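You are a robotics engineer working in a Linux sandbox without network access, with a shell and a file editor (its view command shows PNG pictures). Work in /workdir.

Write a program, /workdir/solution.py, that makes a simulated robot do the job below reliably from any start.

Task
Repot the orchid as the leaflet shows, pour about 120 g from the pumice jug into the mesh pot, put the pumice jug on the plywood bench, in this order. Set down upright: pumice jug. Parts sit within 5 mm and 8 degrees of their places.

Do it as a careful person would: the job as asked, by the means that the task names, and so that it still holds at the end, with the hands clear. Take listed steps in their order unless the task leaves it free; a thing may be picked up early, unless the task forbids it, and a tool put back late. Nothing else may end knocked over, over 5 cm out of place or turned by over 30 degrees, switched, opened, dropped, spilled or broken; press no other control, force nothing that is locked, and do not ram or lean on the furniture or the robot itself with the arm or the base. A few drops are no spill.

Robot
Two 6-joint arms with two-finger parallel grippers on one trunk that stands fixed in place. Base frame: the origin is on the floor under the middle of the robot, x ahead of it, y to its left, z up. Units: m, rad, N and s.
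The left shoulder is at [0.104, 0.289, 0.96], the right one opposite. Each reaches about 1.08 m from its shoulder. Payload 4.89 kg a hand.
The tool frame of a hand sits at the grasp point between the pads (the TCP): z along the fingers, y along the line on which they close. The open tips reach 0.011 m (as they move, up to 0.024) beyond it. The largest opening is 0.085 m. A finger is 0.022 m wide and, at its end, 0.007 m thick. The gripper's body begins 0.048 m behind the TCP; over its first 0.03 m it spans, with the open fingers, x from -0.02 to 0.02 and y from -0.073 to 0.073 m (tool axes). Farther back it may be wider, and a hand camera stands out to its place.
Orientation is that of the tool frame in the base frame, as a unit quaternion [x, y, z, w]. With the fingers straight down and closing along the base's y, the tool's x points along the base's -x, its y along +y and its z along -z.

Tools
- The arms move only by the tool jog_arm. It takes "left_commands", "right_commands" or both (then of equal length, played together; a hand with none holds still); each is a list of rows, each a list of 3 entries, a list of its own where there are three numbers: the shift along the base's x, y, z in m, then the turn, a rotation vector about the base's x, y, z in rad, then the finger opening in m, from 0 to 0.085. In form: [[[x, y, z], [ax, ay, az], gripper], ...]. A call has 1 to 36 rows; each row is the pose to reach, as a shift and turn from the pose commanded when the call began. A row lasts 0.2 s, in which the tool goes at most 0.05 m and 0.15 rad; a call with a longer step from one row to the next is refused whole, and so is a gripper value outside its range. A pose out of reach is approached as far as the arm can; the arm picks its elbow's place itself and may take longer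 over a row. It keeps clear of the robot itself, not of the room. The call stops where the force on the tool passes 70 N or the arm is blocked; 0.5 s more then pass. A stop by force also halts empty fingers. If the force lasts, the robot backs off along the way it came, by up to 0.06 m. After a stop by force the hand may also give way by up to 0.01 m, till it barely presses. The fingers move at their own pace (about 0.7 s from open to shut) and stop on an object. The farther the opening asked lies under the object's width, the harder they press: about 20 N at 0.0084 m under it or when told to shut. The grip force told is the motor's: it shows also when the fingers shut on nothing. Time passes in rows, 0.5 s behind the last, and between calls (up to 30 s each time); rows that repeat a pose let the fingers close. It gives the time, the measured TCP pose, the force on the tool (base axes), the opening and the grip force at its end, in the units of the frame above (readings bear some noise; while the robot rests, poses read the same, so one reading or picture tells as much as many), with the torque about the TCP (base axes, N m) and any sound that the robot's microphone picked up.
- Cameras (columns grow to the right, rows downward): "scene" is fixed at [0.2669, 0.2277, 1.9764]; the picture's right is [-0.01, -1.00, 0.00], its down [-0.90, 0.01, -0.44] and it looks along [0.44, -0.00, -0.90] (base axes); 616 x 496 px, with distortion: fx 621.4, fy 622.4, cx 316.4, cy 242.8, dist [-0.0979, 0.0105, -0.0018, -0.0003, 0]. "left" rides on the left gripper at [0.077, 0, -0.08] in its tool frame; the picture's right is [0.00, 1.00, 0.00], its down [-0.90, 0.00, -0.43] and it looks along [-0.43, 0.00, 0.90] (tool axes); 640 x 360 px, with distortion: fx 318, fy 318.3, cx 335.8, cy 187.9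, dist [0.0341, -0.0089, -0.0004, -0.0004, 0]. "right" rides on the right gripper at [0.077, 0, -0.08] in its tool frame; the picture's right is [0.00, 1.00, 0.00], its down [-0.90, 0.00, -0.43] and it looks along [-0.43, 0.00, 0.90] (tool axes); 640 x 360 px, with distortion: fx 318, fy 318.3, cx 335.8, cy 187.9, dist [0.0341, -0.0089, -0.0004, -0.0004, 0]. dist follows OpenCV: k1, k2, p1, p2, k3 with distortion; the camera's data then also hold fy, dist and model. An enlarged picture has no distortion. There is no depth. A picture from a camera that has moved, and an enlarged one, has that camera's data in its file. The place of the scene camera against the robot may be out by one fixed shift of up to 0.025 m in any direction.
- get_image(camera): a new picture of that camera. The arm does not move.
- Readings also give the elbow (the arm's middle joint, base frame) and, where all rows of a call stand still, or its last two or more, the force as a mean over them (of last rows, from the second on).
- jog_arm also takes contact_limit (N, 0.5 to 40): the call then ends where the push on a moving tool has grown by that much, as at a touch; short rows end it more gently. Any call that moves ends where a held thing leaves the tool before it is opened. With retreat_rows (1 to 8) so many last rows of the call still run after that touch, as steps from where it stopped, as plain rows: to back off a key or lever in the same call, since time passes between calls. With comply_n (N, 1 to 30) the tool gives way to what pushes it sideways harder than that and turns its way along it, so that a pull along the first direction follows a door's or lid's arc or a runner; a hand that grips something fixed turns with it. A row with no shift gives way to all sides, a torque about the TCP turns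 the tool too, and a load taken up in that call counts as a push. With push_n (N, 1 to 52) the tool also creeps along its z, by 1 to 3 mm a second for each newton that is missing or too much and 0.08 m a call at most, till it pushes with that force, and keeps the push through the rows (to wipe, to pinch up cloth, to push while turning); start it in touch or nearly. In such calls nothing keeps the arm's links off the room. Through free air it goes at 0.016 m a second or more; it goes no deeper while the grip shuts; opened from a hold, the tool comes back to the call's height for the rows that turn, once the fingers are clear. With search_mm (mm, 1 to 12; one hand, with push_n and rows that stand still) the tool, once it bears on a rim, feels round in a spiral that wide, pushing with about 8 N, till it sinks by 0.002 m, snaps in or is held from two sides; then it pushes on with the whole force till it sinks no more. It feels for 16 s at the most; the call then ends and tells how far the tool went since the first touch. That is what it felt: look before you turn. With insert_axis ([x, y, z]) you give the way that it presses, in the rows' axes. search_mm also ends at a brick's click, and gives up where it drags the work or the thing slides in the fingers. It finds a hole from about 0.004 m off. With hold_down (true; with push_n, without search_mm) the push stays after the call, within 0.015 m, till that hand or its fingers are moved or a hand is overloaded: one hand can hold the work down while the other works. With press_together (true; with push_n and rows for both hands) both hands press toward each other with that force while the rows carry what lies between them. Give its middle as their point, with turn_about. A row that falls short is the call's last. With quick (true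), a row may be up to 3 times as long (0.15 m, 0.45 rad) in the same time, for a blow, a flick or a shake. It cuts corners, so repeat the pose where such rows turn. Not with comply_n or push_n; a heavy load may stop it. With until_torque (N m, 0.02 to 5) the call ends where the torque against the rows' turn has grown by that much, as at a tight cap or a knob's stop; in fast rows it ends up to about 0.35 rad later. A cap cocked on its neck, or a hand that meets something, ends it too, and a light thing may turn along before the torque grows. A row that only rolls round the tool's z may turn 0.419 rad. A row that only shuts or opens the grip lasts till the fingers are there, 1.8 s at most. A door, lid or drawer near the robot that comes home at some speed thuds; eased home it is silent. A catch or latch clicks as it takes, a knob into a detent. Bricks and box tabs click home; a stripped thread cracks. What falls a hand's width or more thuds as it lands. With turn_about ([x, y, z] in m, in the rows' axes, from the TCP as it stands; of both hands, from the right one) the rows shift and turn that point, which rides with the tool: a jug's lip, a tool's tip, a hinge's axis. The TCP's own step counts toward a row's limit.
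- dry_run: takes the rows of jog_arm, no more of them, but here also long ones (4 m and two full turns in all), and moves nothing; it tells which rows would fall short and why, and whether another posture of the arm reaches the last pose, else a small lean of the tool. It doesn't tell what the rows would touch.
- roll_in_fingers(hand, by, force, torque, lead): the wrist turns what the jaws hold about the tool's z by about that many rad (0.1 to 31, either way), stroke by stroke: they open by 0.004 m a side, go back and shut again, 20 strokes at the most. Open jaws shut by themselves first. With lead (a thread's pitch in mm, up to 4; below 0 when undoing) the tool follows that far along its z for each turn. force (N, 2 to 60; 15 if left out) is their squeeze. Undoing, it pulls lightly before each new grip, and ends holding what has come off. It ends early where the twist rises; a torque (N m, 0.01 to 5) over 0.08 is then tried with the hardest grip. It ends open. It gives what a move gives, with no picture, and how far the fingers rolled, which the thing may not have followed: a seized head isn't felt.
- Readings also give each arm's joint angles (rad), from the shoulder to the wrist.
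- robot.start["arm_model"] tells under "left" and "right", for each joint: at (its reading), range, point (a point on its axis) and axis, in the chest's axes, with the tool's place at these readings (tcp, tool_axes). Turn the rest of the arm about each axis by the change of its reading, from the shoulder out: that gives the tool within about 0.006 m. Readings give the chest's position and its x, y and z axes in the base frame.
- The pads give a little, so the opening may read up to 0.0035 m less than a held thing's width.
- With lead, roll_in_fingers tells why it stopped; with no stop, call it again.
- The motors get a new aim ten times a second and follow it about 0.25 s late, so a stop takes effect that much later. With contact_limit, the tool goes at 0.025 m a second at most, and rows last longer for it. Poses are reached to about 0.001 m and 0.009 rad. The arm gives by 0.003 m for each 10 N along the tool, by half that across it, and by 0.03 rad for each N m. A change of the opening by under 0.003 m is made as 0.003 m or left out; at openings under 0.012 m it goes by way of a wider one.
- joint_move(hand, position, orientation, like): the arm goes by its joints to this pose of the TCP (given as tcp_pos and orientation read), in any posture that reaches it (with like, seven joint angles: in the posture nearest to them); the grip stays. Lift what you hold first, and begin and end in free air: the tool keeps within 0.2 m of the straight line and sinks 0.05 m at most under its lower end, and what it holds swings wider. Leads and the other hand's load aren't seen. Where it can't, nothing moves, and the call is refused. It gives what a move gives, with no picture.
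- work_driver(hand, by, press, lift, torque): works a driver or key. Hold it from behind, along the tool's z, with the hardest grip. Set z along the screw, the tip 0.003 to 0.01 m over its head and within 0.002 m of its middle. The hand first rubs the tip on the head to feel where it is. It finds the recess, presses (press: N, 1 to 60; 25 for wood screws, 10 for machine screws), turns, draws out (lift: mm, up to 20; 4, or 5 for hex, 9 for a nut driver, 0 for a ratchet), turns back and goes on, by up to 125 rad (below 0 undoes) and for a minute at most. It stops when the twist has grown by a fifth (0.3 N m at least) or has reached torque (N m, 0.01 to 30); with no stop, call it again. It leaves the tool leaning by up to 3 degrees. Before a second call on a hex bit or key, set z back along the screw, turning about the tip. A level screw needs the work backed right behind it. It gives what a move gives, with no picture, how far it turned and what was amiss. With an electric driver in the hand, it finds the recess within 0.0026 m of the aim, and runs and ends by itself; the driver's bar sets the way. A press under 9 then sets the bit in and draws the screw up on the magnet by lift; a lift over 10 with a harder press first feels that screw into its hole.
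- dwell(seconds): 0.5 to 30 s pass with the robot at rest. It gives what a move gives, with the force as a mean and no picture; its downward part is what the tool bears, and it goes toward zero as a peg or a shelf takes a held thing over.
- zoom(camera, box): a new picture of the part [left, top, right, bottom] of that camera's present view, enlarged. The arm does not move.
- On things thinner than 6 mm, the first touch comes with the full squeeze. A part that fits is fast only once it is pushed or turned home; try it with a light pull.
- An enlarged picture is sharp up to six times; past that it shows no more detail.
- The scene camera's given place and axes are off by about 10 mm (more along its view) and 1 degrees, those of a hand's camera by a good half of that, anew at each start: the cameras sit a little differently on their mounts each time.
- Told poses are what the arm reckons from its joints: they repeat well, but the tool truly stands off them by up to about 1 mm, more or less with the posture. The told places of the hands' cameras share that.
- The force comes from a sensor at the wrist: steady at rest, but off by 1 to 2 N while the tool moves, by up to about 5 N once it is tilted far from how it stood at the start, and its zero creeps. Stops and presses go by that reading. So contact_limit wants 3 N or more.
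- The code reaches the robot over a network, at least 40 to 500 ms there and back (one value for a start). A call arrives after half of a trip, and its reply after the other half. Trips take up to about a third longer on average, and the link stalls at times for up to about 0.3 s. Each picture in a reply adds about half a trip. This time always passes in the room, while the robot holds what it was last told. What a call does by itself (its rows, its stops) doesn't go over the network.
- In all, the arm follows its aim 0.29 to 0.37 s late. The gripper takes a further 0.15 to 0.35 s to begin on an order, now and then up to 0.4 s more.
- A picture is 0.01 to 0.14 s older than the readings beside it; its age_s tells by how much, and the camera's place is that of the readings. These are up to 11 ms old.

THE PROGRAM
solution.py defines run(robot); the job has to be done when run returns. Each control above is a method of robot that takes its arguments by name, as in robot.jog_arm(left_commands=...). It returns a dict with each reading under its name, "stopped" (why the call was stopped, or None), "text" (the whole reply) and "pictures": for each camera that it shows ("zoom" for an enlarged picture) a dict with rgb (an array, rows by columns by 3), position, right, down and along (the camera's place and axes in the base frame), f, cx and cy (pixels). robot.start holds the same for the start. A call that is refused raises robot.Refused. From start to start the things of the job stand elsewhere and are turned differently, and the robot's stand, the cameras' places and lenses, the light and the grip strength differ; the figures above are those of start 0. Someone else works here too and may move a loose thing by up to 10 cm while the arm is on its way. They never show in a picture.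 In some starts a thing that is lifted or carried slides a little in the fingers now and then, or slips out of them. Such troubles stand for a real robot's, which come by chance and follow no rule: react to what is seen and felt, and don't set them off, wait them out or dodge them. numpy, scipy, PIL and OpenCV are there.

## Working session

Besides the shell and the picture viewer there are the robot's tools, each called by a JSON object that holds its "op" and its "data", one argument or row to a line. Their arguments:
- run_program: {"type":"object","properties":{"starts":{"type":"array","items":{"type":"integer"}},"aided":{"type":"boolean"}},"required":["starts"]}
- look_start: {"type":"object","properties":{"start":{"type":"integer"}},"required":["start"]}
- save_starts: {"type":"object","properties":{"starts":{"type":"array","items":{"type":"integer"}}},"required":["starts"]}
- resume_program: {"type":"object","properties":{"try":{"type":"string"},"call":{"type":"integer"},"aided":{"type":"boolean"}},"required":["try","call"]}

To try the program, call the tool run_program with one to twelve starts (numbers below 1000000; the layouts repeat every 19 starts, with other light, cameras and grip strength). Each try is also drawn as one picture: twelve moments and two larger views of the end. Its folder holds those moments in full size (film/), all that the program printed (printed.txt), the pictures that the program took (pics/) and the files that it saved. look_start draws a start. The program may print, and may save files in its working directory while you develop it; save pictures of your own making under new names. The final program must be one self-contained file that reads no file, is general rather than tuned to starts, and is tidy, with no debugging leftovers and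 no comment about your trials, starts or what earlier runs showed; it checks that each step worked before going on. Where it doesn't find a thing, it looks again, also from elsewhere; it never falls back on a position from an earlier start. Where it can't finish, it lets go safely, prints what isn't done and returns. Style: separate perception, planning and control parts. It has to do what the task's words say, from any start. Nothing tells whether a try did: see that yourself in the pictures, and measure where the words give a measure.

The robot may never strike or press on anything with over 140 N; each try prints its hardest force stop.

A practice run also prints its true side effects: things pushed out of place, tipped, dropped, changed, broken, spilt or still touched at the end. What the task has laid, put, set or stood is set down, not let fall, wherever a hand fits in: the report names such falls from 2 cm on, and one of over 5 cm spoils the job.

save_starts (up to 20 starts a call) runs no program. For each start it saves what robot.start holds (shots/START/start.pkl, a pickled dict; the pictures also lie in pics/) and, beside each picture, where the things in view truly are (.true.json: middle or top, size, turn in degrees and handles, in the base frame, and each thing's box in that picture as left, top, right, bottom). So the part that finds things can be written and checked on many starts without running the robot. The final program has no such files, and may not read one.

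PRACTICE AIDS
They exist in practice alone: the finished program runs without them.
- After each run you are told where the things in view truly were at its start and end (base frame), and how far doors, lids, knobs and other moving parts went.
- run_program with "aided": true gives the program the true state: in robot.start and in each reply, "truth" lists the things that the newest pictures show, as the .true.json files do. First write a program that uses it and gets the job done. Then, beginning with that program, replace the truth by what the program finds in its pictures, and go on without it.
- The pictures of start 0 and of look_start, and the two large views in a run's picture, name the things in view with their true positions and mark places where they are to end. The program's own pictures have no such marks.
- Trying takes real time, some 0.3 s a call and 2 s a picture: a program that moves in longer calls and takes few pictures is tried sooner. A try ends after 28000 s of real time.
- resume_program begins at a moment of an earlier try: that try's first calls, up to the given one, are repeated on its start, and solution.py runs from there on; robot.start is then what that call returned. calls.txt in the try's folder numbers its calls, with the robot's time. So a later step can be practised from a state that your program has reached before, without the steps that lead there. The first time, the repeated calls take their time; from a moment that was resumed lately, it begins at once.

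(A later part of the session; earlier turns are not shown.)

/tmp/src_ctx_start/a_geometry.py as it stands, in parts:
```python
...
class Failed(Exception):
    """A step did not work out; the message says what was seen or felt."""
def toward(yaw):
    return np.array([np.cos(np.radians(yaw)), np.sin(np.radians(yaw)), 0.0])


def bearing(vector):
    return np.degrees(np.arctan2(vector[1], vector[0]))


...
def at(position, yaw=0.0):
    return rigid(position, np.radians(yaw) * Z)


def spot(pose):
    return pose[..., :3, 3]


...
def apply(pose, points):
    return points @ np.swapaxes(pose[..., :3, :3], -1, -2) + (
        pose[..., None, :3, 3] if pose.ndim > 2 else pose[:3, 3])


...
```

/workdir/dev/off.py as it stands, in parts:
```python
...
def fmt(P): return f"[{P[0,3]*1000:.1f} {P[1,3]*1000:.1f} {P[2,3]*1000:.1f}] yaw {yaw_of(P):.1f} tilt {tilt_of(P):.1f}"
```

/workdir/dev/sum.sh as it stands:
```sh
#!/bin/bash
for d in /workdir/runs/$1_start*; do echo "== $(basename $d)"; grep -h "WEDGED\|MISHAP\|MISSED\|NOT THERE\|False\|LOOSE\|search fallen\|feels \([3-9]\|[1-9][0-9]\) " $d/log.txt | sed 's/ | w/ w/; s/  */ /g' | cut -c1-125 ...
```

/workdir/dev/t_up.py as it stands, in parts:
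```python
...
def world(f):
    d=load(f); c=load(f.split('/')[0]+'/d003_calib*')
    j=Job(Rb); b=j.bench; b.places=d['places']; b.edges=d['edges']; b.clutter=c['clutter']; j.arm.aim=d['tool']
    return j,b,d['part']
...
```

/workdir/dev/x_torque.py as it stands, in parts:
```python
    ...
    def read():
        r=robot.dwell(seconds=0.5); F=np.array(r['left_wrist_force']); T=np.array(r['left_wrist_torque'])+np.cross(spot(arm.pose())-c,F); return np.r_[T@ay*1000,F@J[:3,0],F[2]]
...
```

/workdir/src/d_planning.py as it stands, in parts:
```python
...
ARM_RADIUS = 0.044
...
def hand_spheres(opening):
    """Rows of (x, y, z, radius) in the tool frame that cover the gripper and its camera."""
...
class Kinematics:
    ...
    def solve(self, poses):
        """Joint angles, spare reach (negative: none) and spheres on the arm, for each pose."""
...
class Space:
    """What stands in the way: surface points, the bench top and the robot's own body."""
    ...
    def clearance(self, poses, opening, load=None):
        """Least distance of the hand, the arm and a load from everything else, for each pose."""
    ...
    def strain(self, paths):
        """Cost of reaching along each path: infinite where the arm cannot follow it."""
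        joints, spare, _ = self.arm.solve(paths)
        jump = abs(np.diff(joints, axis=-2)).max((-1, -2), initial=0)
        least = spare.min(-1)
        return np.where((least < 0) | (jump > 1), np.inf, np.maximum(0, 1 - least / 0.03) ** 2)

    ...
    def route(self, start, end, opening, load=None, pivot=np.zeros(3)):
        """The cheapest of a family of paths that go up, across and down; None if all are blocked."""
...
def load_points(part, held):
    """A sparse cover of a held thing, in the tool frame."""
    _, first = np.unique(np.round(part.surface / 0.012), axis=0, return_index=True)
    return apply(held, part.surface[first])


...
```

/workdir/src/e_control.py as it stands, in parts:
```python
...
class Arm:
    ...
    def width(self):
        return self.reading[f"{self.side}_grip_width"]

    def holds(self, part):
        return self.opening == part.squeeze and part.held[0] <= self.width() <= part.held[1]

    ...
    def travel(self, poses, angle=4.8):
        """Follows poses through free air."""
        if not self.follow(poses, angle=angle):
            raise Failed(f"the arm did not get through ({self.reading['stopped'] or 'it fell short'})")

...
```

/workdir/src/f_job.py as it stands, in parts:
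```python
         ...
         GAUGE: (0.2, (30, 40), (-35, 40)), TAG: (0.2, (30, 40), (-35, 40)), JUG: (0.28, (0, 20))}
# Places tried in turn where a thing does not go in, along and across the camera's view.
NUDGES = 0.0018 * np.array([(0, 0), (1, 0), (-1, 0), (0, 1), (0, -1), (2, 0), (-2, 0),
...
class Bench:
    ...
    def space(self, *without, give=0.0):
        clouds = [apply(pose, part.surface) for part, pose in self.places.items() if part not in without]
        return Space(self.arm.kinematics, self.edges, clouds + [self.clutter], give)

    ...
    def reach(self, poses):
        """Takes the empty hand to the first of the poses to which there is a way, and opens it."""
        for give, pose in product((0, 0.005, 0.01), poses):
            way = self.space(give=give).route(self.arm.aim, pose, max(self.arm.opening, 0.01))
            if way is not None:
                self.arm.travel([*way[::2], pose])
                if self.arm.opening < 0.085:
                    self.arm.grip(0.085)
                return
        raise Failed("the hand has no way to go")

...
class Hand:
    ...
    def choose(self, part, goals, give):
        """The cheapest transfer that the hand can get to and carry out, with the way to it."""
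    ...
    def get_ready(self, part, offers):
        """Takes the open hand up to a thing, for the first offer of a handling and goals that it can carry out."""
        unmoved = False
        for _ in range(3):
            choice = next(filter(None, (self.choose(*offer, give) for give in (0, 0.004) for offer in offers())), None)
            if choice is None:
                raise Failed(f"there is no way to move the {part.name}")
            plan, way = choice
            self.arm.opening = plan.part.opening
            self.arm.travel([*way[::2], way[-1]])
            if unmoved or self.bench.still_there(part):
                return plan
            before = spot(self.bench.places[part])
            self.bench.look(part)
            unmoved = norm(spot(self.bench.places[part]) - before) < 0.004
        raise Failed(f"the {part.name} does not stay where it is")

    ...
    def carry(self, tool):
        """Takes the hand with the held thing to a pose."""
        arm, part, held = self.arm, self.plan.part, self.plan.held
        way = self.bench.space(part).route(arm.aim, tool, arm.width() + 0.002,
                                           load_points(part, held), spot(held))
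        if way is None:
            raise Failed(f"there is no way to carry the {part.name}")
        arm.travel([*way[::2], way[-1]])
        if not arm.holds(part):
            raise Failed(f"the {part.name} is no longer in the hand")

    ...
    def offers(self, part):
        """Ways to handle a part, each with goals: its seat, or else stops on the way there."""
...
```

```bash
cd /workdir && cat build.sh; cat dev/off.py | head -30; cat > dev/t_207.py <<'EOF'
from t_up import *
j,b,part=world('059_start207/d018_look_aircone.pkl'); P=b.places[part]
for p,Q in b.places.items(): print(p.name,fmt(Q))
for give in (0,0.004):
  for h,goals in j.hand.offers(part):
    t=time.time(); r=j.hand.choose(h,goals,give)
    print(give,len(goals),r is not None,round(time.time()-t))
    if r:
        plan=r[0]; print(fmt(plan.lift[0]),fmt(plan.entry[0]))
        for w in (0.024,0.026):
          for g in (0,0.004):
            sp=b.space(part,give=g); L=load_points(part,plan.held)
            print(w,g,sp.route(plan.lift[-1],plan.entry[0],w,L,spot(plan.held)) is not None, sp.clearance(np.array([plan.lift[-1],plan.entry[0]]),w,L)*1000)
EOF
cd dev && python t_207.py
```

```text
#!/bin/bash
cd /workdir; cat src/[a-f]_*.py > solution.py
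for f in "$@"; do grep -v "^from lay\|^sys.path" dev/$f.py >> solution.py; done
python3 -c "import ast;ast.parse(open('/workdir/solution.py').read())"
import sys,glob,pickle,os,time
os.environ['OMP_NUM_THREADS']='1'
src=''.join(open(f).read() for f in sorted(glob.glob('/workdir/src/[a-f]_*.py')))
import types
mod=types.ModuleType('sol'); sys.modules['sol']=mod; exec(compile(src,'sol','exec'),mod.__dict__); mod.log=lambda *a:None
globals().update({k:v for k,v in mod.__dict__.items() if not k.startswith('__')})
np.set_printoptions(precision=1,suppress=True,linewidth=200)
PARTS={p.name:p for p in (COVER,OLD_POT,HOLDER,RISER,MESH,CONE,ORCHID,CANE,GAUGE,TAG,JUG)}
def load(f):
    d=pickle.load(open(glob.glob(f if f.startswith('/') else '/workdir/runs/'+f)[0],'rb')); cam=Camera()
    if d['kind']!='level': cam.mount=d['mount']; cam.wood=d['wood']
    vs=[]
    for v in d['views']:
        rgb=cv2.imdecode(v['png'],1); T=v['told']
        V=View(dict(rgb=rgb,position=T[:3,3],right=T[:3,0],down=T[:3,1],along=T[:3,2],f=v['focal'][0],fy=v['focal'][1],cx=v['centre'][0],cy=v['centre'][1],dist=v['lens']),cam,v['fingers']); V.rgb=rgb; vs.append(V)
    d['views']=vs; d['places']={PARTS[n]:P for n,P in d['places'].items()}; d['part']=PARTS.get(d['name']); return d
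def draw(view,items,k=1):
    im=cv2.resize(view.rgb[...,::-1],None,fx=k,fy=k,interpolation=cv2.INTER_CUBIC).copy()
    for looks,P,col in items:
        for x,y in view.project(outline(looks,P[None],view)[0][:,0]): cv2.circle(im,(int((x+.5)*k),int((y+.5)*k)),1,col,-1)
    return im
def fmt(P): return f"[{P[0,3]*1000:.1f} {P[1,3]*1000:.1f} {P[2,3]*1000:.1f}] yaw {yaw_of(P):.1f} tilt {tilt_of(P):.1f}"
cover pot [729.5 161.6 739.5] yaw 0.0 tilt 0.0
riser [729.4 162.0 747.3] yaw 29.8 tilt 0.0
mesh pot [730.7 161.8 767.2] yaw 0.8 tilt 0.0
orchid [703.5 374.3 742.4] yaw -111.7 tilt 1.4
old pot [703.5 374.3 739.5] yaw 0.0 tilt 0.0
pumice jug [546.3 -157.4 739.9] yaw 31.3 tilt 0.0
air cone [647.3 -116.9 739.9] yaw 13.9 tilt 0.0
cane [583.2 352.2 744.8] yaw 8.0 tilt 2.1
name tag [582.2 250.8 745.0] yaw -179.3 tilt 1.5
gauge [582.7 301.5 744.9] yaw 0.0 tilt 0.0
holder [582.7 301.5 738.9] yaw 179.4 tilt 0.0
0 1 False 17
0 3 False 30
0.004 1 True 8
[647.3 -116.9 789.9] yaw -16.1 tilt 180.0 [730.7 161.8 936.2] yaw -61.2 tilt 180.0
0.024 0 False [ 9.5 14.7]
0.024 0.004 True [13.5 18.7]
0.026 0 False [ 9.5 14.7]
0.026 0.004 True [13.5 18.7]
0.004 3 True 3
[647.3 -116.9 789.9] yaw -1.1 tilt 180.0 [608.0 51.8 904.5] yaw -1.1 tilt 180.0
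0.024 0 False [ 9.5 30. ]
0.024 0.004 True [13.5 30. ]
0.026 0 False [ 9.5 30. ]
0.026 0.004 True [13.5 30. ]
```

View /workdir/runs/059_start207/film.png

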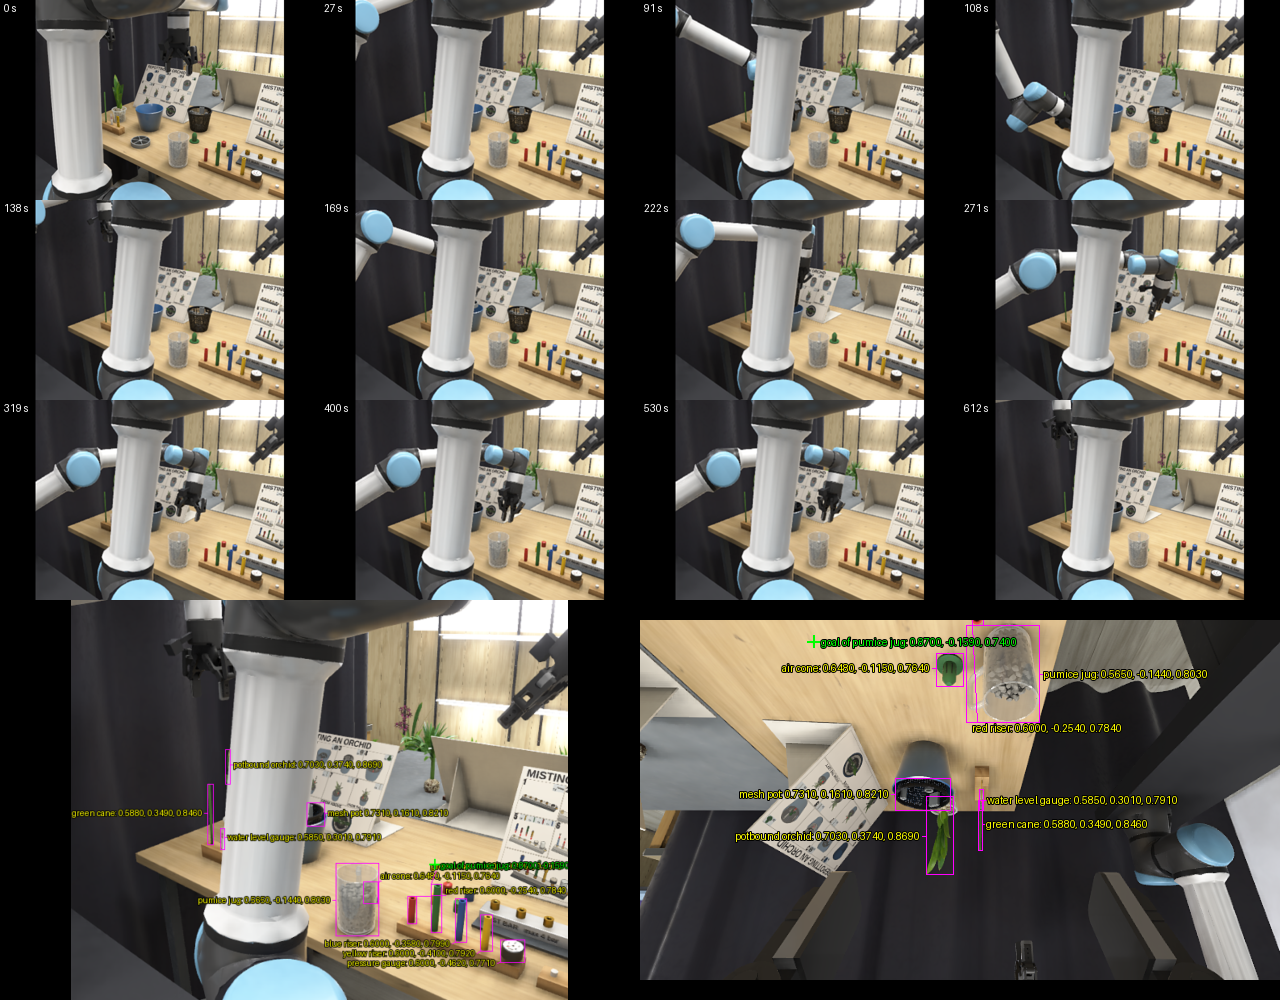

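```bash
cd /workdir && sed -n 8,26p runs/059_start224/log.txt; cat runs/059_start224/printed.txt; for s in 176 216 219 220 224; do echo == $s; grep -c took runs/059_start$s/log.txt; grep -E "SEAT.*False|WEDG" runs/059_start$s/log.txt; done
```

```text
   39 search name tag [685.0 353.2 738.2] yaw -174.0 tilt 1.4 su 0.61
  127 mount [-0.8  5.8 -5.7] [ 0.6 -1.3 -4.3] edges [564. 640. 739.] cover [830.4 260.6 739.0] yaw 0.0 tilt 0.0
  142 align [ -2.7  -5.6 -13.3] [1.9 4.9 0.8] 0.86 0.75 0.90 0.82 0.86 0.81
  154 look riser [677.1 228.0 738.7] yaw 24.9 tilt 0.0 su 0.85
  171 MISHAP the riser is not in the hand | w 0.0 [692.8 216.5 773.9] yaw -35.3 tilt 166.9 None
  187 MISSED riser [677.1 228.0 738.7] yaw 24.9 tilt 0.0 su 0.18 0.21 0.19
  192 MISSED riser [677.1 228.0 738.7] yaw 24.9 tilt 0.0 su 0.15 0.22 0.19
  227 search riser [623.5 179.2 738.6] yaw 26.1 tilt 0.0 su 0.46
  239 look riser [623.3 179.1 738.9] yaw 26.2 tilt 0.0 su 0.85
  259   took riser w 0.0029 F 33.1 tool [640.7 188.0 803.8] yaw 26.1 tilt 166.9
  263   held riser [-0.2 -0.4  2.6] ang 0.6 su 0.76
  272   lowered riser feels 2 [0.5 0.2 1.9] tilt 0
  289 look riser [830.7 260.5 747.4] yaw 29.7 tilt 0.0 su 0.85 SEAT [-0.2 -0.2  0.4] -0.3 0.1 True
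  292 look mesh pot [846.6 63.4 739.1] yaw -165.4 tilt 0.0 su 0.80
  312   took mesh pot w 0.0029 F 32.7 tool [816.0 116.8 885.1] yaw 29.8 tilt 170.9
  323   held mesh pot [-0.1  0.7  1.8] ang 1.5 su 0.72
  332   lowered mesh pot feels 2 [ 0.1 -0.2  0.6] tilt 0
  340 look mesh pot [830.4 260.6 767.5] yaw 1.6 tilt 0.0 su 0.74 SEAT [-0.1 -0.1  0.6] 1.6 0.37 True
  345 look air cone [741.7 428.7 739.3] yaw -0.2 tilt 0.0 su 0.95
While placing the riser: the riser is not in the hand.
Done; about 118 g were poured.
== 176
10
== 216
9
== 219
9
== 220
8
== 224
10
```

```bash
cd /workdir && python - <<'EOF'
import re
p='src/f_job.py'; s=open(p).read()
old=s[s.index("        way = self.bench.space(part).route(arm.aim, tool, arm.width() + 0.002,"):s.index("        arm.travel([*way[::2], way[-1]])\n        if not arm.holds(part):\n            raise Failed(f\"the {part.name} is no longer")]
new='''        for give in GIVES:
            way = self.bench.space(part, give=give).route(arm.aim, tool, arm.width() + 0.002,
                                                          load_points(part, held), spot(held))
            if way is not None:
                break
        else:
            raise Failed(f"there is no way to carry the {part.name}")
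'''
s=s.replace(old,new)
s=s.replace("for give, pose in product((0, 0.005, 0.01), poses):","for give, pose in product(GIVES, poses):")
s=s.replace("for give in (0, 0.004) for offer in offers()","for give in GIVES[:2] for offer in offers()")
s=s.replace("# Places tried in turn where","# How much of the margin round things is given up, in turn, where there is no way otherwise.\nGIVES = (0, 0.004, 0.01)\n# Places tried in turn where")
open(p,'w').write(s)
EOF
grep -n "GIVES" src/f_job.py; ./build.sh trace
```

```text
32:GIVES = (0, 0.004, 0.01)
79:        for give, pose in product(GIVES, poses):
246:            choice = next(filter(None, (self.choose(*offer, give) for give in GIVES[:2] for offer in offers())), None)
280:        for give in GIVES:
```

{"op": "run_program", "data": {
  "starts": [207,230,231,232,233,234]
}}

```text
start 207: the program ran to its end; ended at 1088 s after 374 calls; force stops 0; side effects: none; picture: runs/060_start207/film.png
truly, at the start (base frame, m): pot riser middle [0.572, 0.082, 0.75], turned -126.0 degrees; mesh pot middle [0.885, -0.053, 0.793], turned 168.0 degrees; air cone middle [0.747, -0.11, 0.764], turned 18.0 degrees; potbound orchid middle [0.703, 0.374, 0.869], turned -112.0 degrees; green cane middle [0.588, 0.349, 0.846], turned -90.0 degrees; water level gauge middle [0.585, 0.301, 0.791], turned -90.0 degrees; yellow name tag middle [0.586, 0.251, 0.791], turned -90.0 degrees; pumice jug middle [0.565, -0.144, 0.803], turned 31.0 degrees; plywood bench top [0.81, -0.179, 0.74], turned -90.0 degrees; green riser middle [0.6, -0.306, 0.807], turned -90.0 degrees; red riser middle [0.6, -0.254, 0.784], turned -90.0 degrees; blue riser middle [0.6, -0.358, 0.799], turned -90.0 degrees; outgrown clear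 pot middle [0.701, 0.37, 0.776], turned -112.0 degrees; yellow riser middle [0.6, -0.41, 0.792], turned -90.0 degrees; yellow mist nozzle middle [0.73, -0.244, 0.755], turned -90.0 degrees; glazed cover pot middle [0.73, 0.161, 0.798], turned -90.0 degrees
truly, at the end (base frame, m): mesh pot middle [0.73, 0.162, 0.821], turned -91.0 degrees; potbound orchid middle [0.73, 0.165, 0.902], turned -95.0 degrees; green cane middle [0.778, 0.16, 0.932], turned -95.0 degrees; water level gauge middle [0.708, 0.122, 0.877], turned -91.0 degrees; yellow name tag middle [0.709, 0.204, 0.887], turned -153.0 degrees; pumice jug middle [0.566, -0.15, 0.803], turned 151.0 degrees; plywood bench top [0.81, -0.179, 0.74], turned -90.0 degrees; blue riser middle [0.6, -0.358, 0.799], turned -90.0 degrees; yellow riser middle [0.6, -0.41, 0.792], turned -90.0 degrees; green riser middle [0.6, -0.306, 0.807], turned -90.0 degrees; pressure gauge middle [0.6, -0.462, 0.771], turned -90.0 degrees; red riser middle [0.6, -0.254, 0.784], turned -90.0 degrees
While placing the orchid: the orchid does not go into its place.
While placing the orchid: the fingers met something on their way to the mesh pot.
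Done; about 116 g were poured.

start 230: the program ran to its end; ended at 420 s after 128 calls; force stops 0; side effects: none; picture: runs/060_start230/film.png
truly, at the start (base frame, m): pot riser middle [0.613, 0.027, 0.75], turned -88.0 degrees; mesh pot middle [0.849, -0.107, 0.793], turned -166.0 degrees; air cone middle [0.916, 0.288, 0.764], turned 63.0 degrees; potbound orchid middle [0.735, 0.388, 0.869], turned -103.0 degrees; green cane middle [0.638, 0.348, 0.846], turned -90.0 degrees; water level gauge middle [0.635, 0.301, 0.791], turned -90.0 degrees; yellow name tag middle [0.636, 0.251, 0.791], turned -90.0 degrees; pumice jug middle [0.636, -0.101, 0.803], turned 180.0 degrees; plywood bench top [0.86, -0.179, 0.74], turned -90.0 degrees; outgrown clear pot middle [0.734, 0.384, 0.776], turned -103.0 degrees; glazed cover pot middle [0.78, 0.161, 0.798], turned -90.0 degrees
truly, at the end (base frame, m): mesh pot middle [0.778, 0.16, 0.821], turned -91.0 degrees; air cone middle [0.778, 0.16, 0.796], turned 140.0 degrees; potbound orchid middle [0.744, 0.447, 0.869], turned -103.0 degrees; green cane middle [0.638, 0.348, 0.846], turned -90.0 degrees; water level gauge middle [0.635, 0.301, 0.791], turned -90.0 degrees; yellow name tag middle [0.636, 0.251, 0.791], turned -90.0 degrees; pumice jug middle [0.636, -0.101, 0.803], turned 180.0 degrees; plywood bench top [0.86, -0.179, 0.74], turned -90.0 degrees; blue riser middle [0.65, -0.358, 0.799], turned -90.0 degrees; yellow riser middle [0.65, -0.41, 0.792], turned -90.0 degrees; green riser middle [0.65, -0.306, 0.807], turned -90.0 degrees; pressure gauge middle [0.65, -0.462, 0.771], turned -90.0 degrees; red riser middle [0.65, -0.254, 0.784], turned -90.0 degrees
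While placing the orchid: there is no way to move the orchid.
While placing the orchid: there is no way to move the orchid.
While placing the orchid: there is no way to move the orchid.
While placing the orchid: there is no way to move the orchid.
Not done: placing the orchid, placing the cane, placing the gauge, placing the name tag, pouring the pumice, setting the jug down

start 231: the program ran to its end; ended at 976 s after 298 calls; force stops 0; side effects: none; picture: runs/060_start231/film.png
truly, at the start (base frame, m): pot riser middle [0.538, 0.013, 0.75], turned 180.0 degrees; mesh pot middle [0.756, -0.029, 0.793], turned 69.0 degrees; air cone middle [0.592, 0.475, 0.764], turned -160.0 degrees; potbound orchid middle [0.728, 0.379, 0.869], turned -61.0 degrees; green cane middle [0.588, 0.349, 0.846], turned -90.0 degrees; water level gauge middle [0.585, 0.301, 0.791], turned -90.0 degrees; yellow name tag middle [0.586, 0.251, 0.791], turned -90.0 degrees; pumice jug middle [0.578, -0.152, 0.803], turned 20.0 degrees; plywood bench top [0.81, -0.179, 0.74], turned -90.0 degrees; red riser middle [0.6, -0.254, 0.784], turned -90.0 degrees; green riser middle [0.6, -0.306, 0.807], turned -90.0 degrees; blue riser middle [0.6, -0.358, 0.799], turned -90.0 degrees; yellow mist nozzle middle [0.73, -0.244, 0.755], turned -90.0 degrees; glazed cover pot middle [0.73, 0.161, 0.798], turned -90.0 degrees
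truly, at the end (base frame, m): mesh pot middle [0.731, 0.161, 0.821], turned -90.0 degrees; potbound orchid middle [0.732, 0.166, 0.902], turned -91.0 degrees; green cane middle [0.779, 0.161, 0.932], turned -96.0 degrees; water level gauge middle [0.71, 0.121, 0.877], turned -90.0 degrees; yellow name tag middle [0.71, 0.203, 0.887], turned -152.0 degrees; pumice jug middle [0.567, -0.148, 0.803], turned 152.0 degrees; plywood bench top [0.81, -0.179, 0.74], turned -90.0 degrees; blue riser middle [0.6, -0.358, 0.799], turned -90.0 degrees; yellow riser middle [0.6, -0.41, 0.792], turned -90.0 degrees; green riser middle [0.6, -0.306, 0.807], turned -90.0 degrees; red riser middle [0.6, -0.254, 0.784], turned -90.0 degrees
Done; about 116 g were poured.

start 232: the program ran to its end; ended at 1105 s after 359 calls; force stops 0; side effects: none; picture: runs/060_start232/film.png
truly, at the start (base frame, m): pot riser middle [0.561, 0.068, 0.75], turned 163.0 degrees; mesh pot middle [0.761, 0.061, 0.793], turned -107.0 degrees; air cone middle [0.599, 0.194, 0.764], turned -157.0 degrees; potbound orchid middle [0.767, 0.494, 0.869], turned -96.0 degrees; green cane middle [0.588, 0.449, 0.846], turned -90.0 degrees; water level gauge middle [0.585, 0.401, 0.791], turned -90.0 degrees; yellow name tag middle [0.586, 0.351, 0.791], turned -90.0 degrees; pumice jug middle [0.575, -0.068, 0.803], turned 173.0 degrees; plywood bench top [0.81, -0.079, 0.74], turned -90.0 degrees; green riser middle [0.6, -0.206, 0.807], turned -90.0 degrees; red riser middle [0.6, -0.154, 0.784], turned -90.0 degrees; blue riser middle [0.6, -0.258, 0.799], turned -90.0 degrees
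truly, at the end (base frame, m): pot riser middle [0.73, 0.261, 0.758], turned 150.0 degrees; mesh pot middle [0.729, 0.26, 0.821], turned -89.0 degrees; potbound orchid middle [0.732, 0.265, 0.902], turned -89.0 degrees; green cane middle [0.778, 0.259, 0.932], turned -89.0 degrees; water level gauge middle [0.709, 0.219, 0.877], turned -89.0 degrees; yellow name tag middle [0.707, 0.301, 0.887], turned -151.0 degrees; pumice jug middle [0.589, -0.054, 0.803], turned 161.0 degrees; plywood bench top [0.81, -0.079, 0.74], turned -90.0 degrees; yellow riser middle [0.6, -0.31, 0.792], turned -90.0 degrees; pressure gauge middle [0.6, -0.362, 0.771], turned -90.0 degrees; blue riser middle [0.6, -0.258, 0.799], turned -90.0 degrees; nozzle strainer middle [0.6, -0.439, 0.759], turned -90.0 degrees; nozzle strainer middle [0.6, -0.484, 0.759], turned -90.0 degrees; green riser middle [0.6, -0.206, 0.807], turned -90.0 degrees
While placing the mesh pot: the mesh pot is not in the hand.
Done; about 115 g were poured.

start 233: the program ran to its end; ended at 837 s after 265 calls; force stops 0; side effects: none; picture: runs/060_start233/film.png
truly, at the start (base frame, m): pot riser middle [0.55, -0.034, 0.75], turned 100.0 degrees; mesh pot middle [0.784, -0.007, 0.793], turned -177.0 degrees; air cone middle [0.647, 0.148, 0.764], turned -56.0 degrees; potbound orchid middle [0.736, 0.34, 0.869], turned -72.0 degrees; green cane middle [0.638, 0.349, 0.846], turned -90.0 degrees; water level gauge middle [0.635, 0.301, 0.791], turned -90.0 degrees; yellow name tag middle [0.636, 0.251, 0.791], turned -90.0 degrees; pumice jug middle [0.735, -0.147, 0.803], turned 6.0 degrees; plywood bench top [0.86, -0.179, 0.74], turned -90.0 degrees; outgrown clear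 pot middle [0.737, 0.336, 0.776], turned -72.0 degrees; green riser middle [0.65, -0.306, 0.807], turned -90.0 degrees; glazed cover pot middle [0.78, 0.161, 0.798], turned -90.0 degrees; red riser middle [0.65, -0.254, 0.784], turned -90.0 degrees; blue riser middle [0.65, -0.358, 0.799], turned -90.0 degrees
truly, at the end (base frame, m): mesh pot middle [0.78, 0.161, 0.821], turned -89.0 degrees; potbound orchid middle [0.781, 0.167, 0.902], turned -90.0 degrees; green cane middle [0.827, 0.162, 0.932], turned -94.0 degrees; water level gauge middle [0.759, 0.121, 0.877], turned -89.0 degrees; yellow name tag middle [0.758, 0.202, 0.887], turned -151.0 degrees; pumice jug middle [0.588, -0.149, 0.803], turned 151.0 degrees; plywood bench top [0.86, -0.179, 0.74], turned -90.0 degrees; blue riser middle [0.65, -0.358, 0.799], turned -90.0 degrees; yellow riser middle [0.65, -0.41, 0.792], turned -90.0 degrees; green riser middle [0.65, -0.306, 0.807], turned -90.0 degrees; pressure gauge middle [0.65, -0.462, 0.771], turned -90.0 degrees; red riser middle [0.65, -0.254, 0.784], turned -90.0 degrees
While placing the name tag: there is no way to move the name tag.
Done; about 117 g were poured.

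start 234: the program ran to its end; ended at 1243 s after 402 calls; force stops 0; side effects: none; picture: runs/060_start234/film.png
truly, at the start (base frame, m): pot riser middle [0.664, 0.198, 0.75], turned 101.0 degrees; mesh pot middle [0.931, -0.049, 0.793], turned -73.0 degrees; air cone middle [0.701, 0.414, 0.764], turned -64.0 degrees; potbound orchid middle [0.902, 0.394, 0.869], turned -125.0 degrees; green cane middle [0.738, 0.349, 0.846], turned -90.0 degrees; water level gauge middle [0.735, 0.301, 0.791], turned -90.0 degrees; yellow name tag middle [0.736, 0.251, 0.791], turned -90.0 degrees; pumice jug middle [0.769, -0.057, 0.803], turned -123.0 degrees; plywood bench top [0.96, -0.179, 0.74], turned -90.0 degrees
truly, at the end (base frame, m): pot riser middle [0.88, 0.161, 0.758], turned 90.0 degrees; mesh pot middle [0.88, 0.161, 0.821], turned -91.0 degrees; potbound orchid middle [0.883, 0.163, 0.902], turned -92.0 degrees; green cane middle [0.926, 0.162, 0.932], turned -97.0 degrees; water level gauge middle [0.859, 0.121, 0.877], turned -91.0 degrees; yellow name tag middle [0.859, 0.202, 0.887], turned -153.0 degrees; pumice jug middle [0.688, -0.157, 0.803], turned 161.0 degrees; plywood bench top [0.96, -0.179, 0.74], turned -90.0 degrees; blue riser middle [0.75, -0.358, 0.799], turned -90.0 degrees; yellow riser middle [0.75, -0.41, 0.792], turned -90.0 degrees; green riser middle [0.75, -0.306, 0.807], turned -90.0 degrees; pressure gauge middle [0.75, -0.462, 0.771], turned -90.0 degrees
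While pouring the pumice: the arm did not get through (stopped in row 6 (left hand): the held thing left the tool; the commanded pose is now the measured one).
Done; about 122 g were poured.
```

```bash
cd /workdir; dev/sum.sh 060; tail -22 runs/060_start230/log.txt; echo; grep -n -A28 "look orchid" runs/060_start207/log.txt | head -60
```

```text
== 060_start207
 361 lowered orchid feels 12 [ -0.3 0.6 109.6] tilt 0
 361 MISHAP the orchid does not go into its place w 0.0163 [730.7 146.9 1080.6] yaw 90.3 tilt 179.7 None
 385 MISSED orchid [700.6 369.5 740.3] yaw -111.5 tilt 0.1 su 0.18 0.19 0.24
 398 MISSED orchid [700.6 369.5 740.3] yaw -111.5 tilt 0.1 su 0.19 0.21 0.19
 454 look orchid [740.2 156.0 769.6] yaw -77.8 tilt 1.5 su 0.47 0.57 0.45 0.61 SEAT [ 2.4 5.5 -1.6] 12.5 1.56 False
 505 look mesh pot [736.0 158.9 767.2] yaw -0.6 tilt 0.0 su 0.86 SEAT [ 6.4 -2.6 -0.2] -0.6 1.48 False
 518 MISHAP the fingers met something on their way to the mesh pot w 0.0239 [665.6 166.8 925.7] yaw -101.5 tilt 134.2 None
 536 look mesh pot [736.1 158.6 767.3] yaw -0.5 tilt 0.0 su 0.85 SEAT [ 6.6 -3. -0. ] -0.5 1.54 False
 573 look mesh pot [728.7 164.2 767.4] yaw 0.7 tilt 0.0 su 0.78 SEAT [-0.8 2.6 0.1] 0.7 0.66 False
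 612 look mesh pot [730.5 164.0 767.1] yaw -3.9 tilt 0.0 su 0.84 SEAT [ 1. 2.5 -0.3] -3.9 1.18 False
0.0 T9 112.5 T1 115.7 
== 060_start230
 310 MISSED orchid [733.6 391.8 742.4] yaw -102.1 tilt 2.3 su 0.33 0.38 0.38
 320 MISSED orchid [733.6 391.8 742.4] yaw -102.1 tilt 2.3 su 0.40 0.41 0.29
 374 MISHAP there is no way to move the orchid w 0.0852 [630.0 443.4 1076.0] yaw 134.9 tilt 158.7 None
 388 MISHAP there is no way to move the orchid w 0.0852 [630.6 442.3 1074.1] yaw 134.7 tilt 158.3 None
 401 MISHAP there is no way to move the orchid w 0.0852 [630.8 441.9 1074.0] yaw 134.6 tilt 158.6 None
 415 MISHAP there is no way to move the orchid w 0.0852 [631.0 442.1 1073.8] yaw 134.5 tilt 158.8 None

== 060_start231
0.0 T9 89.5 T3 107.6 T2 115.9 
== 060_start232
 165 NOT THERE riser [560.3 69.0 739.6] yaw 43.5 tilt 0.0 0.12
 177 MISSED riser [562.1 68.1 739.8] yaw 43.5 tilt 0.0 su 0.03 0.06 0.05
 182 MISSED riser [562.1 68.1 739.8] yaw 43.5 tilt 0.0 su 0.08 0.11 0.05
 299 MISHAP the mesh pot is not in the hand w 0.0 [711.5 99.3 884.8] yaw 52.8 tilt 170.9 stopped in row 8 (left hand): the he
 886 jug slid [9.7 5.2] swing -0.9 su 0.70 tilt 2.1 LOOSE
0.0 T9 80.8 T4 100.6 T2 112.0 T1 115.3 
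== 060_start233
 543 look name tag [762.0 200.9 840.5] yaw 140.0 tilt 1.0 su 0.81 0.66 SEAT [-5.4 -2.6 -0.8] 21.3 1.22 False
 543 MISHAP there is no way to move the name tag w 0.0851 [685.1 255.4 1006.4] yaw 145.0 tilt 155.5 None
0.0 T9 96.7 T3 117.5 
== 060_start234
 170 NOT THERE riser [667.0 200.5 739.4] yaw 40.7 tilt 0.0 0.04
 182 MISSED riser [665.7 198.6 739.3] yaw 40.7 tilt 0.0 su 0.24 0.25 0.20
 186 MISSED riser [665.7 198.6 739.3] yaw 40.7 tilt 0.0 su 0.24 0.25 0.20
 498 look orchid [884.3 160.5 772.7] yaw -95.4 tilt 0.4 su 0.79 0.66 SEAT [0.7 2.7 0.7] -4.6 0.57 False
 759 MISHAP the arm did not get through (stopped in row 6 (left hand): the held thing left the tool; the commanded pose is no
 950 jug slid [11. 2.6] swing 3.7 su 0.66 tilt 74.1 LOOSE
0.0 T9 87.2 T3 T3 98.3 T2 109.9 T1 107.5 T2 121.9 
  190 look riser [780.2 157.8 746.4] yaw 30.0 tilt 0.0 su 0.85 SEAT [-2.8 -1.7 -0.6] -0.0 0.66 True
  195 look mesh pot [848.6 -107.2 737.4] yaw -75.9 tilt 0.0 su 0.86
  216   took mesh pot w 0.0044 F 17.0 tool [813.5 -56.6 882.1] yaw 34.0 tilt 171.1
  224   held mesh pot [ 0.8 -2.   2.6] ang 1.6 su 0.85
  232   lowered mesh pot feels 2 [-0.3 -0.2 -0.7] tilt 0
  244 look mesh pot [778.4 159.6 766.0] yaw -0.9 tilt 0.0 su 0.82 SEAT [-0.2 -1.  -1. ] -0.9 0.43 True
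  248 look air cone [915.5 287.4 738.2] yaw 10.3 tilt 0.0 su 1.00
  262   took air cone w 0.0232 F 20.1 tool [915.0 287.7 818.0] yaw -139.6 tilt 179.7
  273   held air cone [-0.6  2.5 -0.8] ang 0.5 su 0.88
  282   lowered air cone feels 2 [0.2 0.2 0.6] tilt 0
  297 look air cone [777.2 160.0 771.2] yaw 8.0 tilt 0.0 su 0.93 0.71 SEAT [-0.8 -0.8  0.4] -3.6 0.24 True
  310 MISSED orchid [733.6 391.8 742.4] yaw -102.1 tilt 2.3 su 0.33 0.38 0.38
  320 MISSED orchid [733.6 391.8 742.4] yaw -102.1 tilt 2.3 su 0.40 0.41 0.29
  355 search orchid [735.9 434.6 741.7] yaw -103.3 tilt 2.5 su 0.37
  374 look orchid [740.5 441.1 739.3] yaw -103.1 tilt 0.4 su 0.71
  374 MISHAP there is no way to move the orchid | w 0.0852 [630.0 443.4 1076.0] yaw 134.9 tilt 158.7 None
  388 look orchid [741.4 441.9 738.5] yaw -103.0 tilt 0.3 su 0.75
  388 MISHAP there is no way to move the orchid | w 0.0852 [630.6 442.3 1074.1] yaw 134.7 tilt 158.3 None
  401 look orchid [741.3 442.1 738.8] yaw -103.0 tilt 0.2 su 0.79
  401 MISHAP there is no way to move the orchid | w 0.0852 [630.8 441.9 1074.0] yaw 134.6 tilt 158.6 None
  415 look orchid [741.3 441.7 738.6] yaw -103.1 tilt 0.3 su 0.76
  415 MISHAP there is no way to move the orchid | w 0.0852 [631.0 442.1 1073.8] yaw 134.5 tilt 158.8 None

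26:  302 look orchid [700.6 369.5 740.3] yaw -111.5 tilt 0.1 su 0.78
27-  319   took orchid w 0.0255 F 35.0 tool [694.7 355.5 1025.3] yaw 68.9 tilt 179.7
28-  323   held orchid [3.6 6.7 3.6] ang 2.3 su 0.62
29-  361   lowered orchid feels 12 [ -0.3   0.6 109.6] tilt 0
30-  361 MISHAP the orchid does not go into its place | w 0.0163 [730.7 146.9 1080.6] yaw 90.3 tilt 179.7 None
31-  385 MISSED orchid [700.6 369.5 740.3] yaw -111.5 tilt 0.1 su 0.18 0.19 0.24
32-  398 MISSED orchid [700.6 369.5 740.3] yaw -111.5 tilt 0.1 su 0.19 0.21 0.19
33-  436 search orchid [739.5 140.5 743.6] yaw -88.7 tilt 2.4 su 0.25
34:  454 look orchid [740.2 156.0 769.6] yaw -77.8 tilt 1.5 su 0.47 0.57 0.45 0.61 SEAT [ 2.4  5.5 -1.6] 12.5 1.56 False
35-  470   took orchid w 0.027 F 39.8 tool [738.4 143.9 972.7] yaw 102.2 tilt 178.5
36-  473   held orchid [-1.4 -0.4  4.3] ang 0.4 su 0.59
37-  478   lowered orchid feels 2 [ 0.2  0.5 -1.4] tilt 0
38:  499 look orchid [734.9 160.8 772.4] yaw -90.2 tilt 0.2 su 0.86 0.56 SEAT [-2.3 -0.6  0.8] 0.4 0.5 True
39-  505 look mesh pot [736.0 158.9 767.2] yaw -0.6 tilt 0.0 su 0.86 SEAT [ 6.4 -2.6 -0.2] -0.6 1.48 False
40-  518 MISHAP the fingers met something on their way to the mesh pot | w 0.0239 [665.6 166.8 925.7] yaw -101.5 tilt 134.2 None
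41:  531 look orchid [734.5 160.1 772.7] yaw -90.3 tilt 0.0 su 0.86 0.58 SEAT [-1.5 -0.9  1. ] -0.0 0.4 True
42-  536 look mesh pot [736.1 158.6 767.3] yaw -0.5 tilt 0.0 su 0.85 SEAT [ 6.6 -3.  -0. ] -0.5 1.54 False
43-  552   took mesh pot w 0.0061 F 40.5 tool [672.8 165.1 884.6] yaw -101.8 tilt 134.3
44-  554   held mesh pot [ -6.3 -14.6  -6.2] ang 8.0 su 0.69
45-  560   lowered mesh pot feels 2 [-0.5 -1.  -3.4] tilt 0
46-  573 look mesh pot [728.7 164.2 767.4] yaw 0.7 tilt 0.0 su 0.78 SEAT [-0.8  2.6  0.1] 0.7 0.66 False
47-  592   took mesh pot w 0.0057 F 40.7 tool [781.5 130.6 887.1] yaw -129.6 tilt 149.1
48-  594   held mesh pot [-0.9  0.9  2.9] ang 2.7 su 0.60
49-  598   lowered mesh pot feels 2 [1.3 0.8 1.9] tilt 0
50-  612 look mesh pot [730.5 164.0 767.1] yaw -3.9 tilt 0.0 su 0.84 SEAT [ 1.   2.5 -0.3] -3.9 1.18 False
51-  630   took mesh pot w 0.0057 F 39.7 tool [668.7 178.5 887.1] yaw 71.4 tilt 149.0
52-  632   held mesh pot [ 0.4 -3.3  3.8] ang 1.8 su 0.76
53-  634   lowered mesh pot feels 1 [-1.2  0.4  2.6] tilt 0
54-  648 look mesh pot [729.7 162.4 767.3] yaw -1.0 tilt 0.0 su 0.79 SEAT [ 0.2  0.8 -0.1] -1.0 0.33 True
55-  661 look cane [584.3 351.3 745.4] yaw 4.0 tilt 2.1 su 0.96
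56-  676   took cane w 0.0068 F 41.0 tool [590.2 346.6 989.3] yaw -175.7 tilt 178.1
57-  688   lowered cane feels 2 [ 0.1 -0.3 -0.7] tilt 0
58-  714 look cane [776.3 160.7 831.1] yaw 12.0 tilt 1.2 su 0.89 0.66 SEAT [ 0.2 -0.5 -0.5] -2.0 0.14 True
59-  732 look gauge [584.7 301.4 745.7] yaw -0.0 tilt 0.2 su 0.92
60-  748   took gauge w 0.0122 F 28.2 tool [569.8 298.4 884.3] yaw -165.3 tilt 155.2
61-  759   lowered gauge feels 2 [0.4 0.5 0.5] tilt 0
62-  773 look gauge [707.4 122.9 832.2] yaw -0.0 tilt 0.1 su 0.82 0.70 SEAT [ 0.3 -0.4  0.4] 1.5 0.12 True
63-  785 look name tag [584.5 251.6 744.9] yaw 178.3 tilt 1.1 su 1.00
64-  803   took name tag w 0.0019 F 35.4 tool [585.3 231.2 880.2] yaw -92.7 tilt 145.2
65-  816   lowered name tag feels 2 [-0.   0.2 -1.8] tilt 0
66-  832 look name tag [707.2 206.2 841.5] yaw 115.7 tilt 0.3 su 0.97 0.76 SEAT [ 1.3  0.3 -0.6] -0.8 0.29 True
67-  840 look pumice jug [548.9 -152.9 739.5] yaw 31.2 tilt 0.0 su 0.79
68-  863   took pumice jug w 0.0053 F 40.1 tool [558.4 -113.1 887.5] yaw -13.8 tilt 179.3
69-  875   lowered pumice jug feels 2 [ 0.4 -0.5  1.2] tilt 0
```

View /workdir/runs/060_start230/film.png

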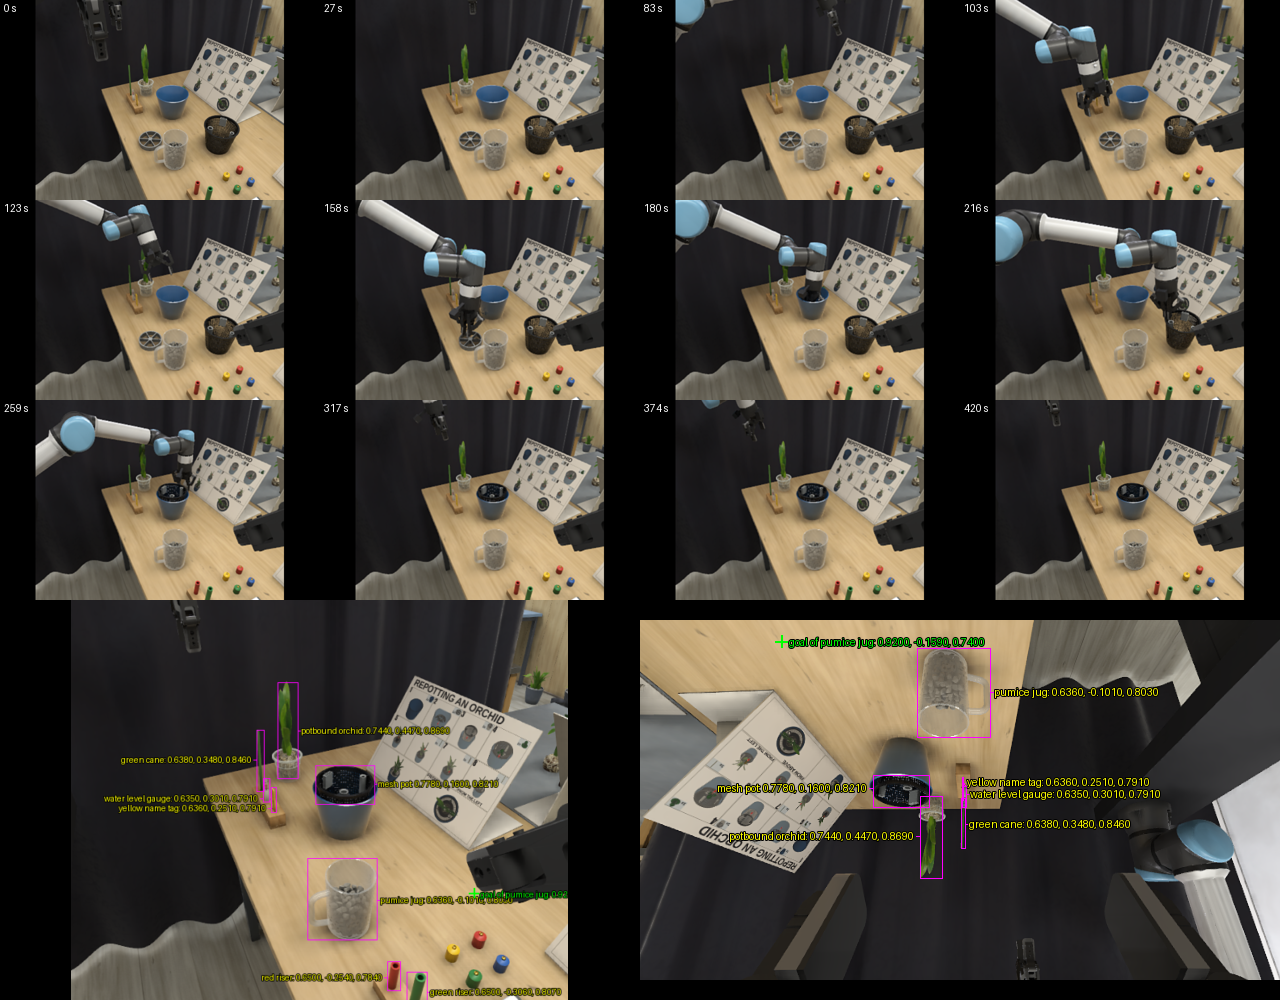

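```bash
cd /workdir/dev && ls ../runs/060_start230/*orchid* ; cat > t_230.py <<'EOF'
from t_up import *
j,b,part=world(sys.argv[1]); P=b.places[part]; print(fmt(P),b.edges*1000)
sp=b.space(part)
axis = toward(bearing(sp.arm.base - spot(P)) + 90)
for g in part.grasps:
    T=P@g.tool; out=np.array([at(s*g.back)@T for s in (0,1)]); up=np.array([at(s*part.lift*Z)@T for s in (0,1)])
    print(fmt(T),'strain',sp.strain(out),sp.strain(up),'spare',sp.arm.solve(out)[1]*1000)
    nob=Space(sp.arm,np.array([0.3,2,0]),[sp.tree.data]); onlyb=Space(sp.arm,sp.bench,[np.zeros((1,3))])
    print('  clear',[s.clearance(out,part.opening)*1000 for s in (sp,nob,onlyb)])
    pts=apply(T,hand_spheres(part.opening)[:,:3]); print('  hand ymax',(pts[:,1]+hand_spheres(part.opening)[:,3]).max(),'arm ymax',sp.arm.solve(T)[2][:,1].max()+ARM_RADIUS)
EOF
python t_230.py "060_start230/$(cd ../runs/060_start230; ls *look_orchid* | tail -1)"; grep -n -B2 -A45 "^def survey_bench" ../src/c_perception.py
```

```text
../runs/060_start230/d017_look_orchid.pkl
../runs/060_start230/d018_look_orchid.pkl
../runs/060_start230/d020_look_orchid.pkl
../runs/060_start230/d021_look_orchid.pkl
../runs/060_start230/d022_look_orchid.pkl
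../runs/060_start230/d023_look_orchid.pkl
[741.3 441.7 738.6] yaw -103.1 tilt 0.3 [504. 532. 739.]
[738.8 427.2 938.6] yaw 76.9 tilt 179.7 strain 0.0 0.0 spare [199.2 171.3]
  clear [array([-9.3, -9.3]), array([30., 30.]), array([-9.3, -9.3])]
  hand ymax 0.5291272966061091 arm ymax 0.6012539041127088
[738.8 427.2 938.6] yaw -103.1 tilt 179.7 strain 0.0 0.0 spare [200.6 171.3]
  clear [array([-9.3, -9.3]), array([30., 30.]), array([-9.3, -9.3])]
  hand ymax 0.4911399316472027 arm ymax 0.6012539041127088
463-
464-
465:def survey_bench(views, height, places):
466-    """The bench's front edge, left edge and top, and points on whatever else may stand on it.
467-
468-    Space is free where any view sees wood through it, but what bears something up is a wooden rack."""
469-    xs, ys, zs = np.arange(0.3, 1.3, 0.012), np.arange(-0.5, 0.8, 0.012), height + np.arange(0, 0.26, 0.012)
470-    cells = np.stack(np.meshgrid(xs, ys, zs, indexing="ij"), -1)
471-    wood, explained = np.zeros((2, *cells.shape[:3]), bool)
472-    other = np.zeros(wood.shape)
473-    for view in views:
474-        pixels, eye = view.project(cells), spot(view.pose)
475-        depth = np.zeros(view.size[::-1], np.float32)
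476-        for part, pose in places.items():
477-            points = apply(pose, part.surface)
478-            shape = cv2.fillConvexPoly(0 * depth, cv2.convexHull(np.int32(view.project(points))),
479-                                       norm(points - eye, axis=1).max() + 0.01)
480-            depth = np.maximum(depth, cv2.dilate(shape, np.ones((9, 9))))
481-        shown = pick(view.colour("wood", 1.0), pixels)
482-        wood |= shown > 0.3
483-        other += shown < -0.3
484-        explained |= pick(depth, pixels) > norm(cells - eye, axis=-1)
485-    top = cv2.morphologyEx(np.uint8(wood[..., 0]), cv2.MORPH_OPEN, np.ones((3, 3))) > 0
486-    front = np.percentile(xs[top.argmax(0)][top.any(0)], 30)
487-    left = np.percentile(ys[::-1][top[:, ::-1].argmax(1)][top.any(1)], 70)
488-    unknown = ~wood & ~explained
489-    on_racks = unknown & (other >= 3) & (zs < height + 0.07)
490-    racks = np.logical_or.accumulate(on_racks[..., ::-1], axis=2)[..., ::-1]
491-    solid = np.logical_and.accumulate(unknown | racks, axis=2)
492-    solid &= (cells > (front + 0.04, -np.inf, height)).all(-1) & (cells[..., 1] < left - 0.03)
493-    return np.array([front, left, height]), cells[solid]
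494-
495-
496-def balance(camera, views):
497-    """Learns the colour that wood has in the camera, from views of the bench."""
498-    for _ in range(3):
499-        samples = [view.tones[(view.colour("wood", 1.0) > 0.5) & ~view.glaring] for view in views]
500-        camera.wood = np.median(np.vstack(samples), 0)
501-        for view in views:
502-            view.maps.clear()
503-
504-
505-def pumice_level(views, jugs):
506-    """The mean height of the pumice in the jug, from views into it while it leans different ways.
507-
508-    The views may be out by some centimetres, so each is set right by the jug's rim."""
509-    shifts = np.array([at(place) for place in around(np.zeros(3), 0.024, 0.002)])
510-    shift = shifts[sum(edge_score(JUG_TOP, [view], shifts @ jug, 0.002) for view, jug in zip(views, jugs)).argmax()]
```

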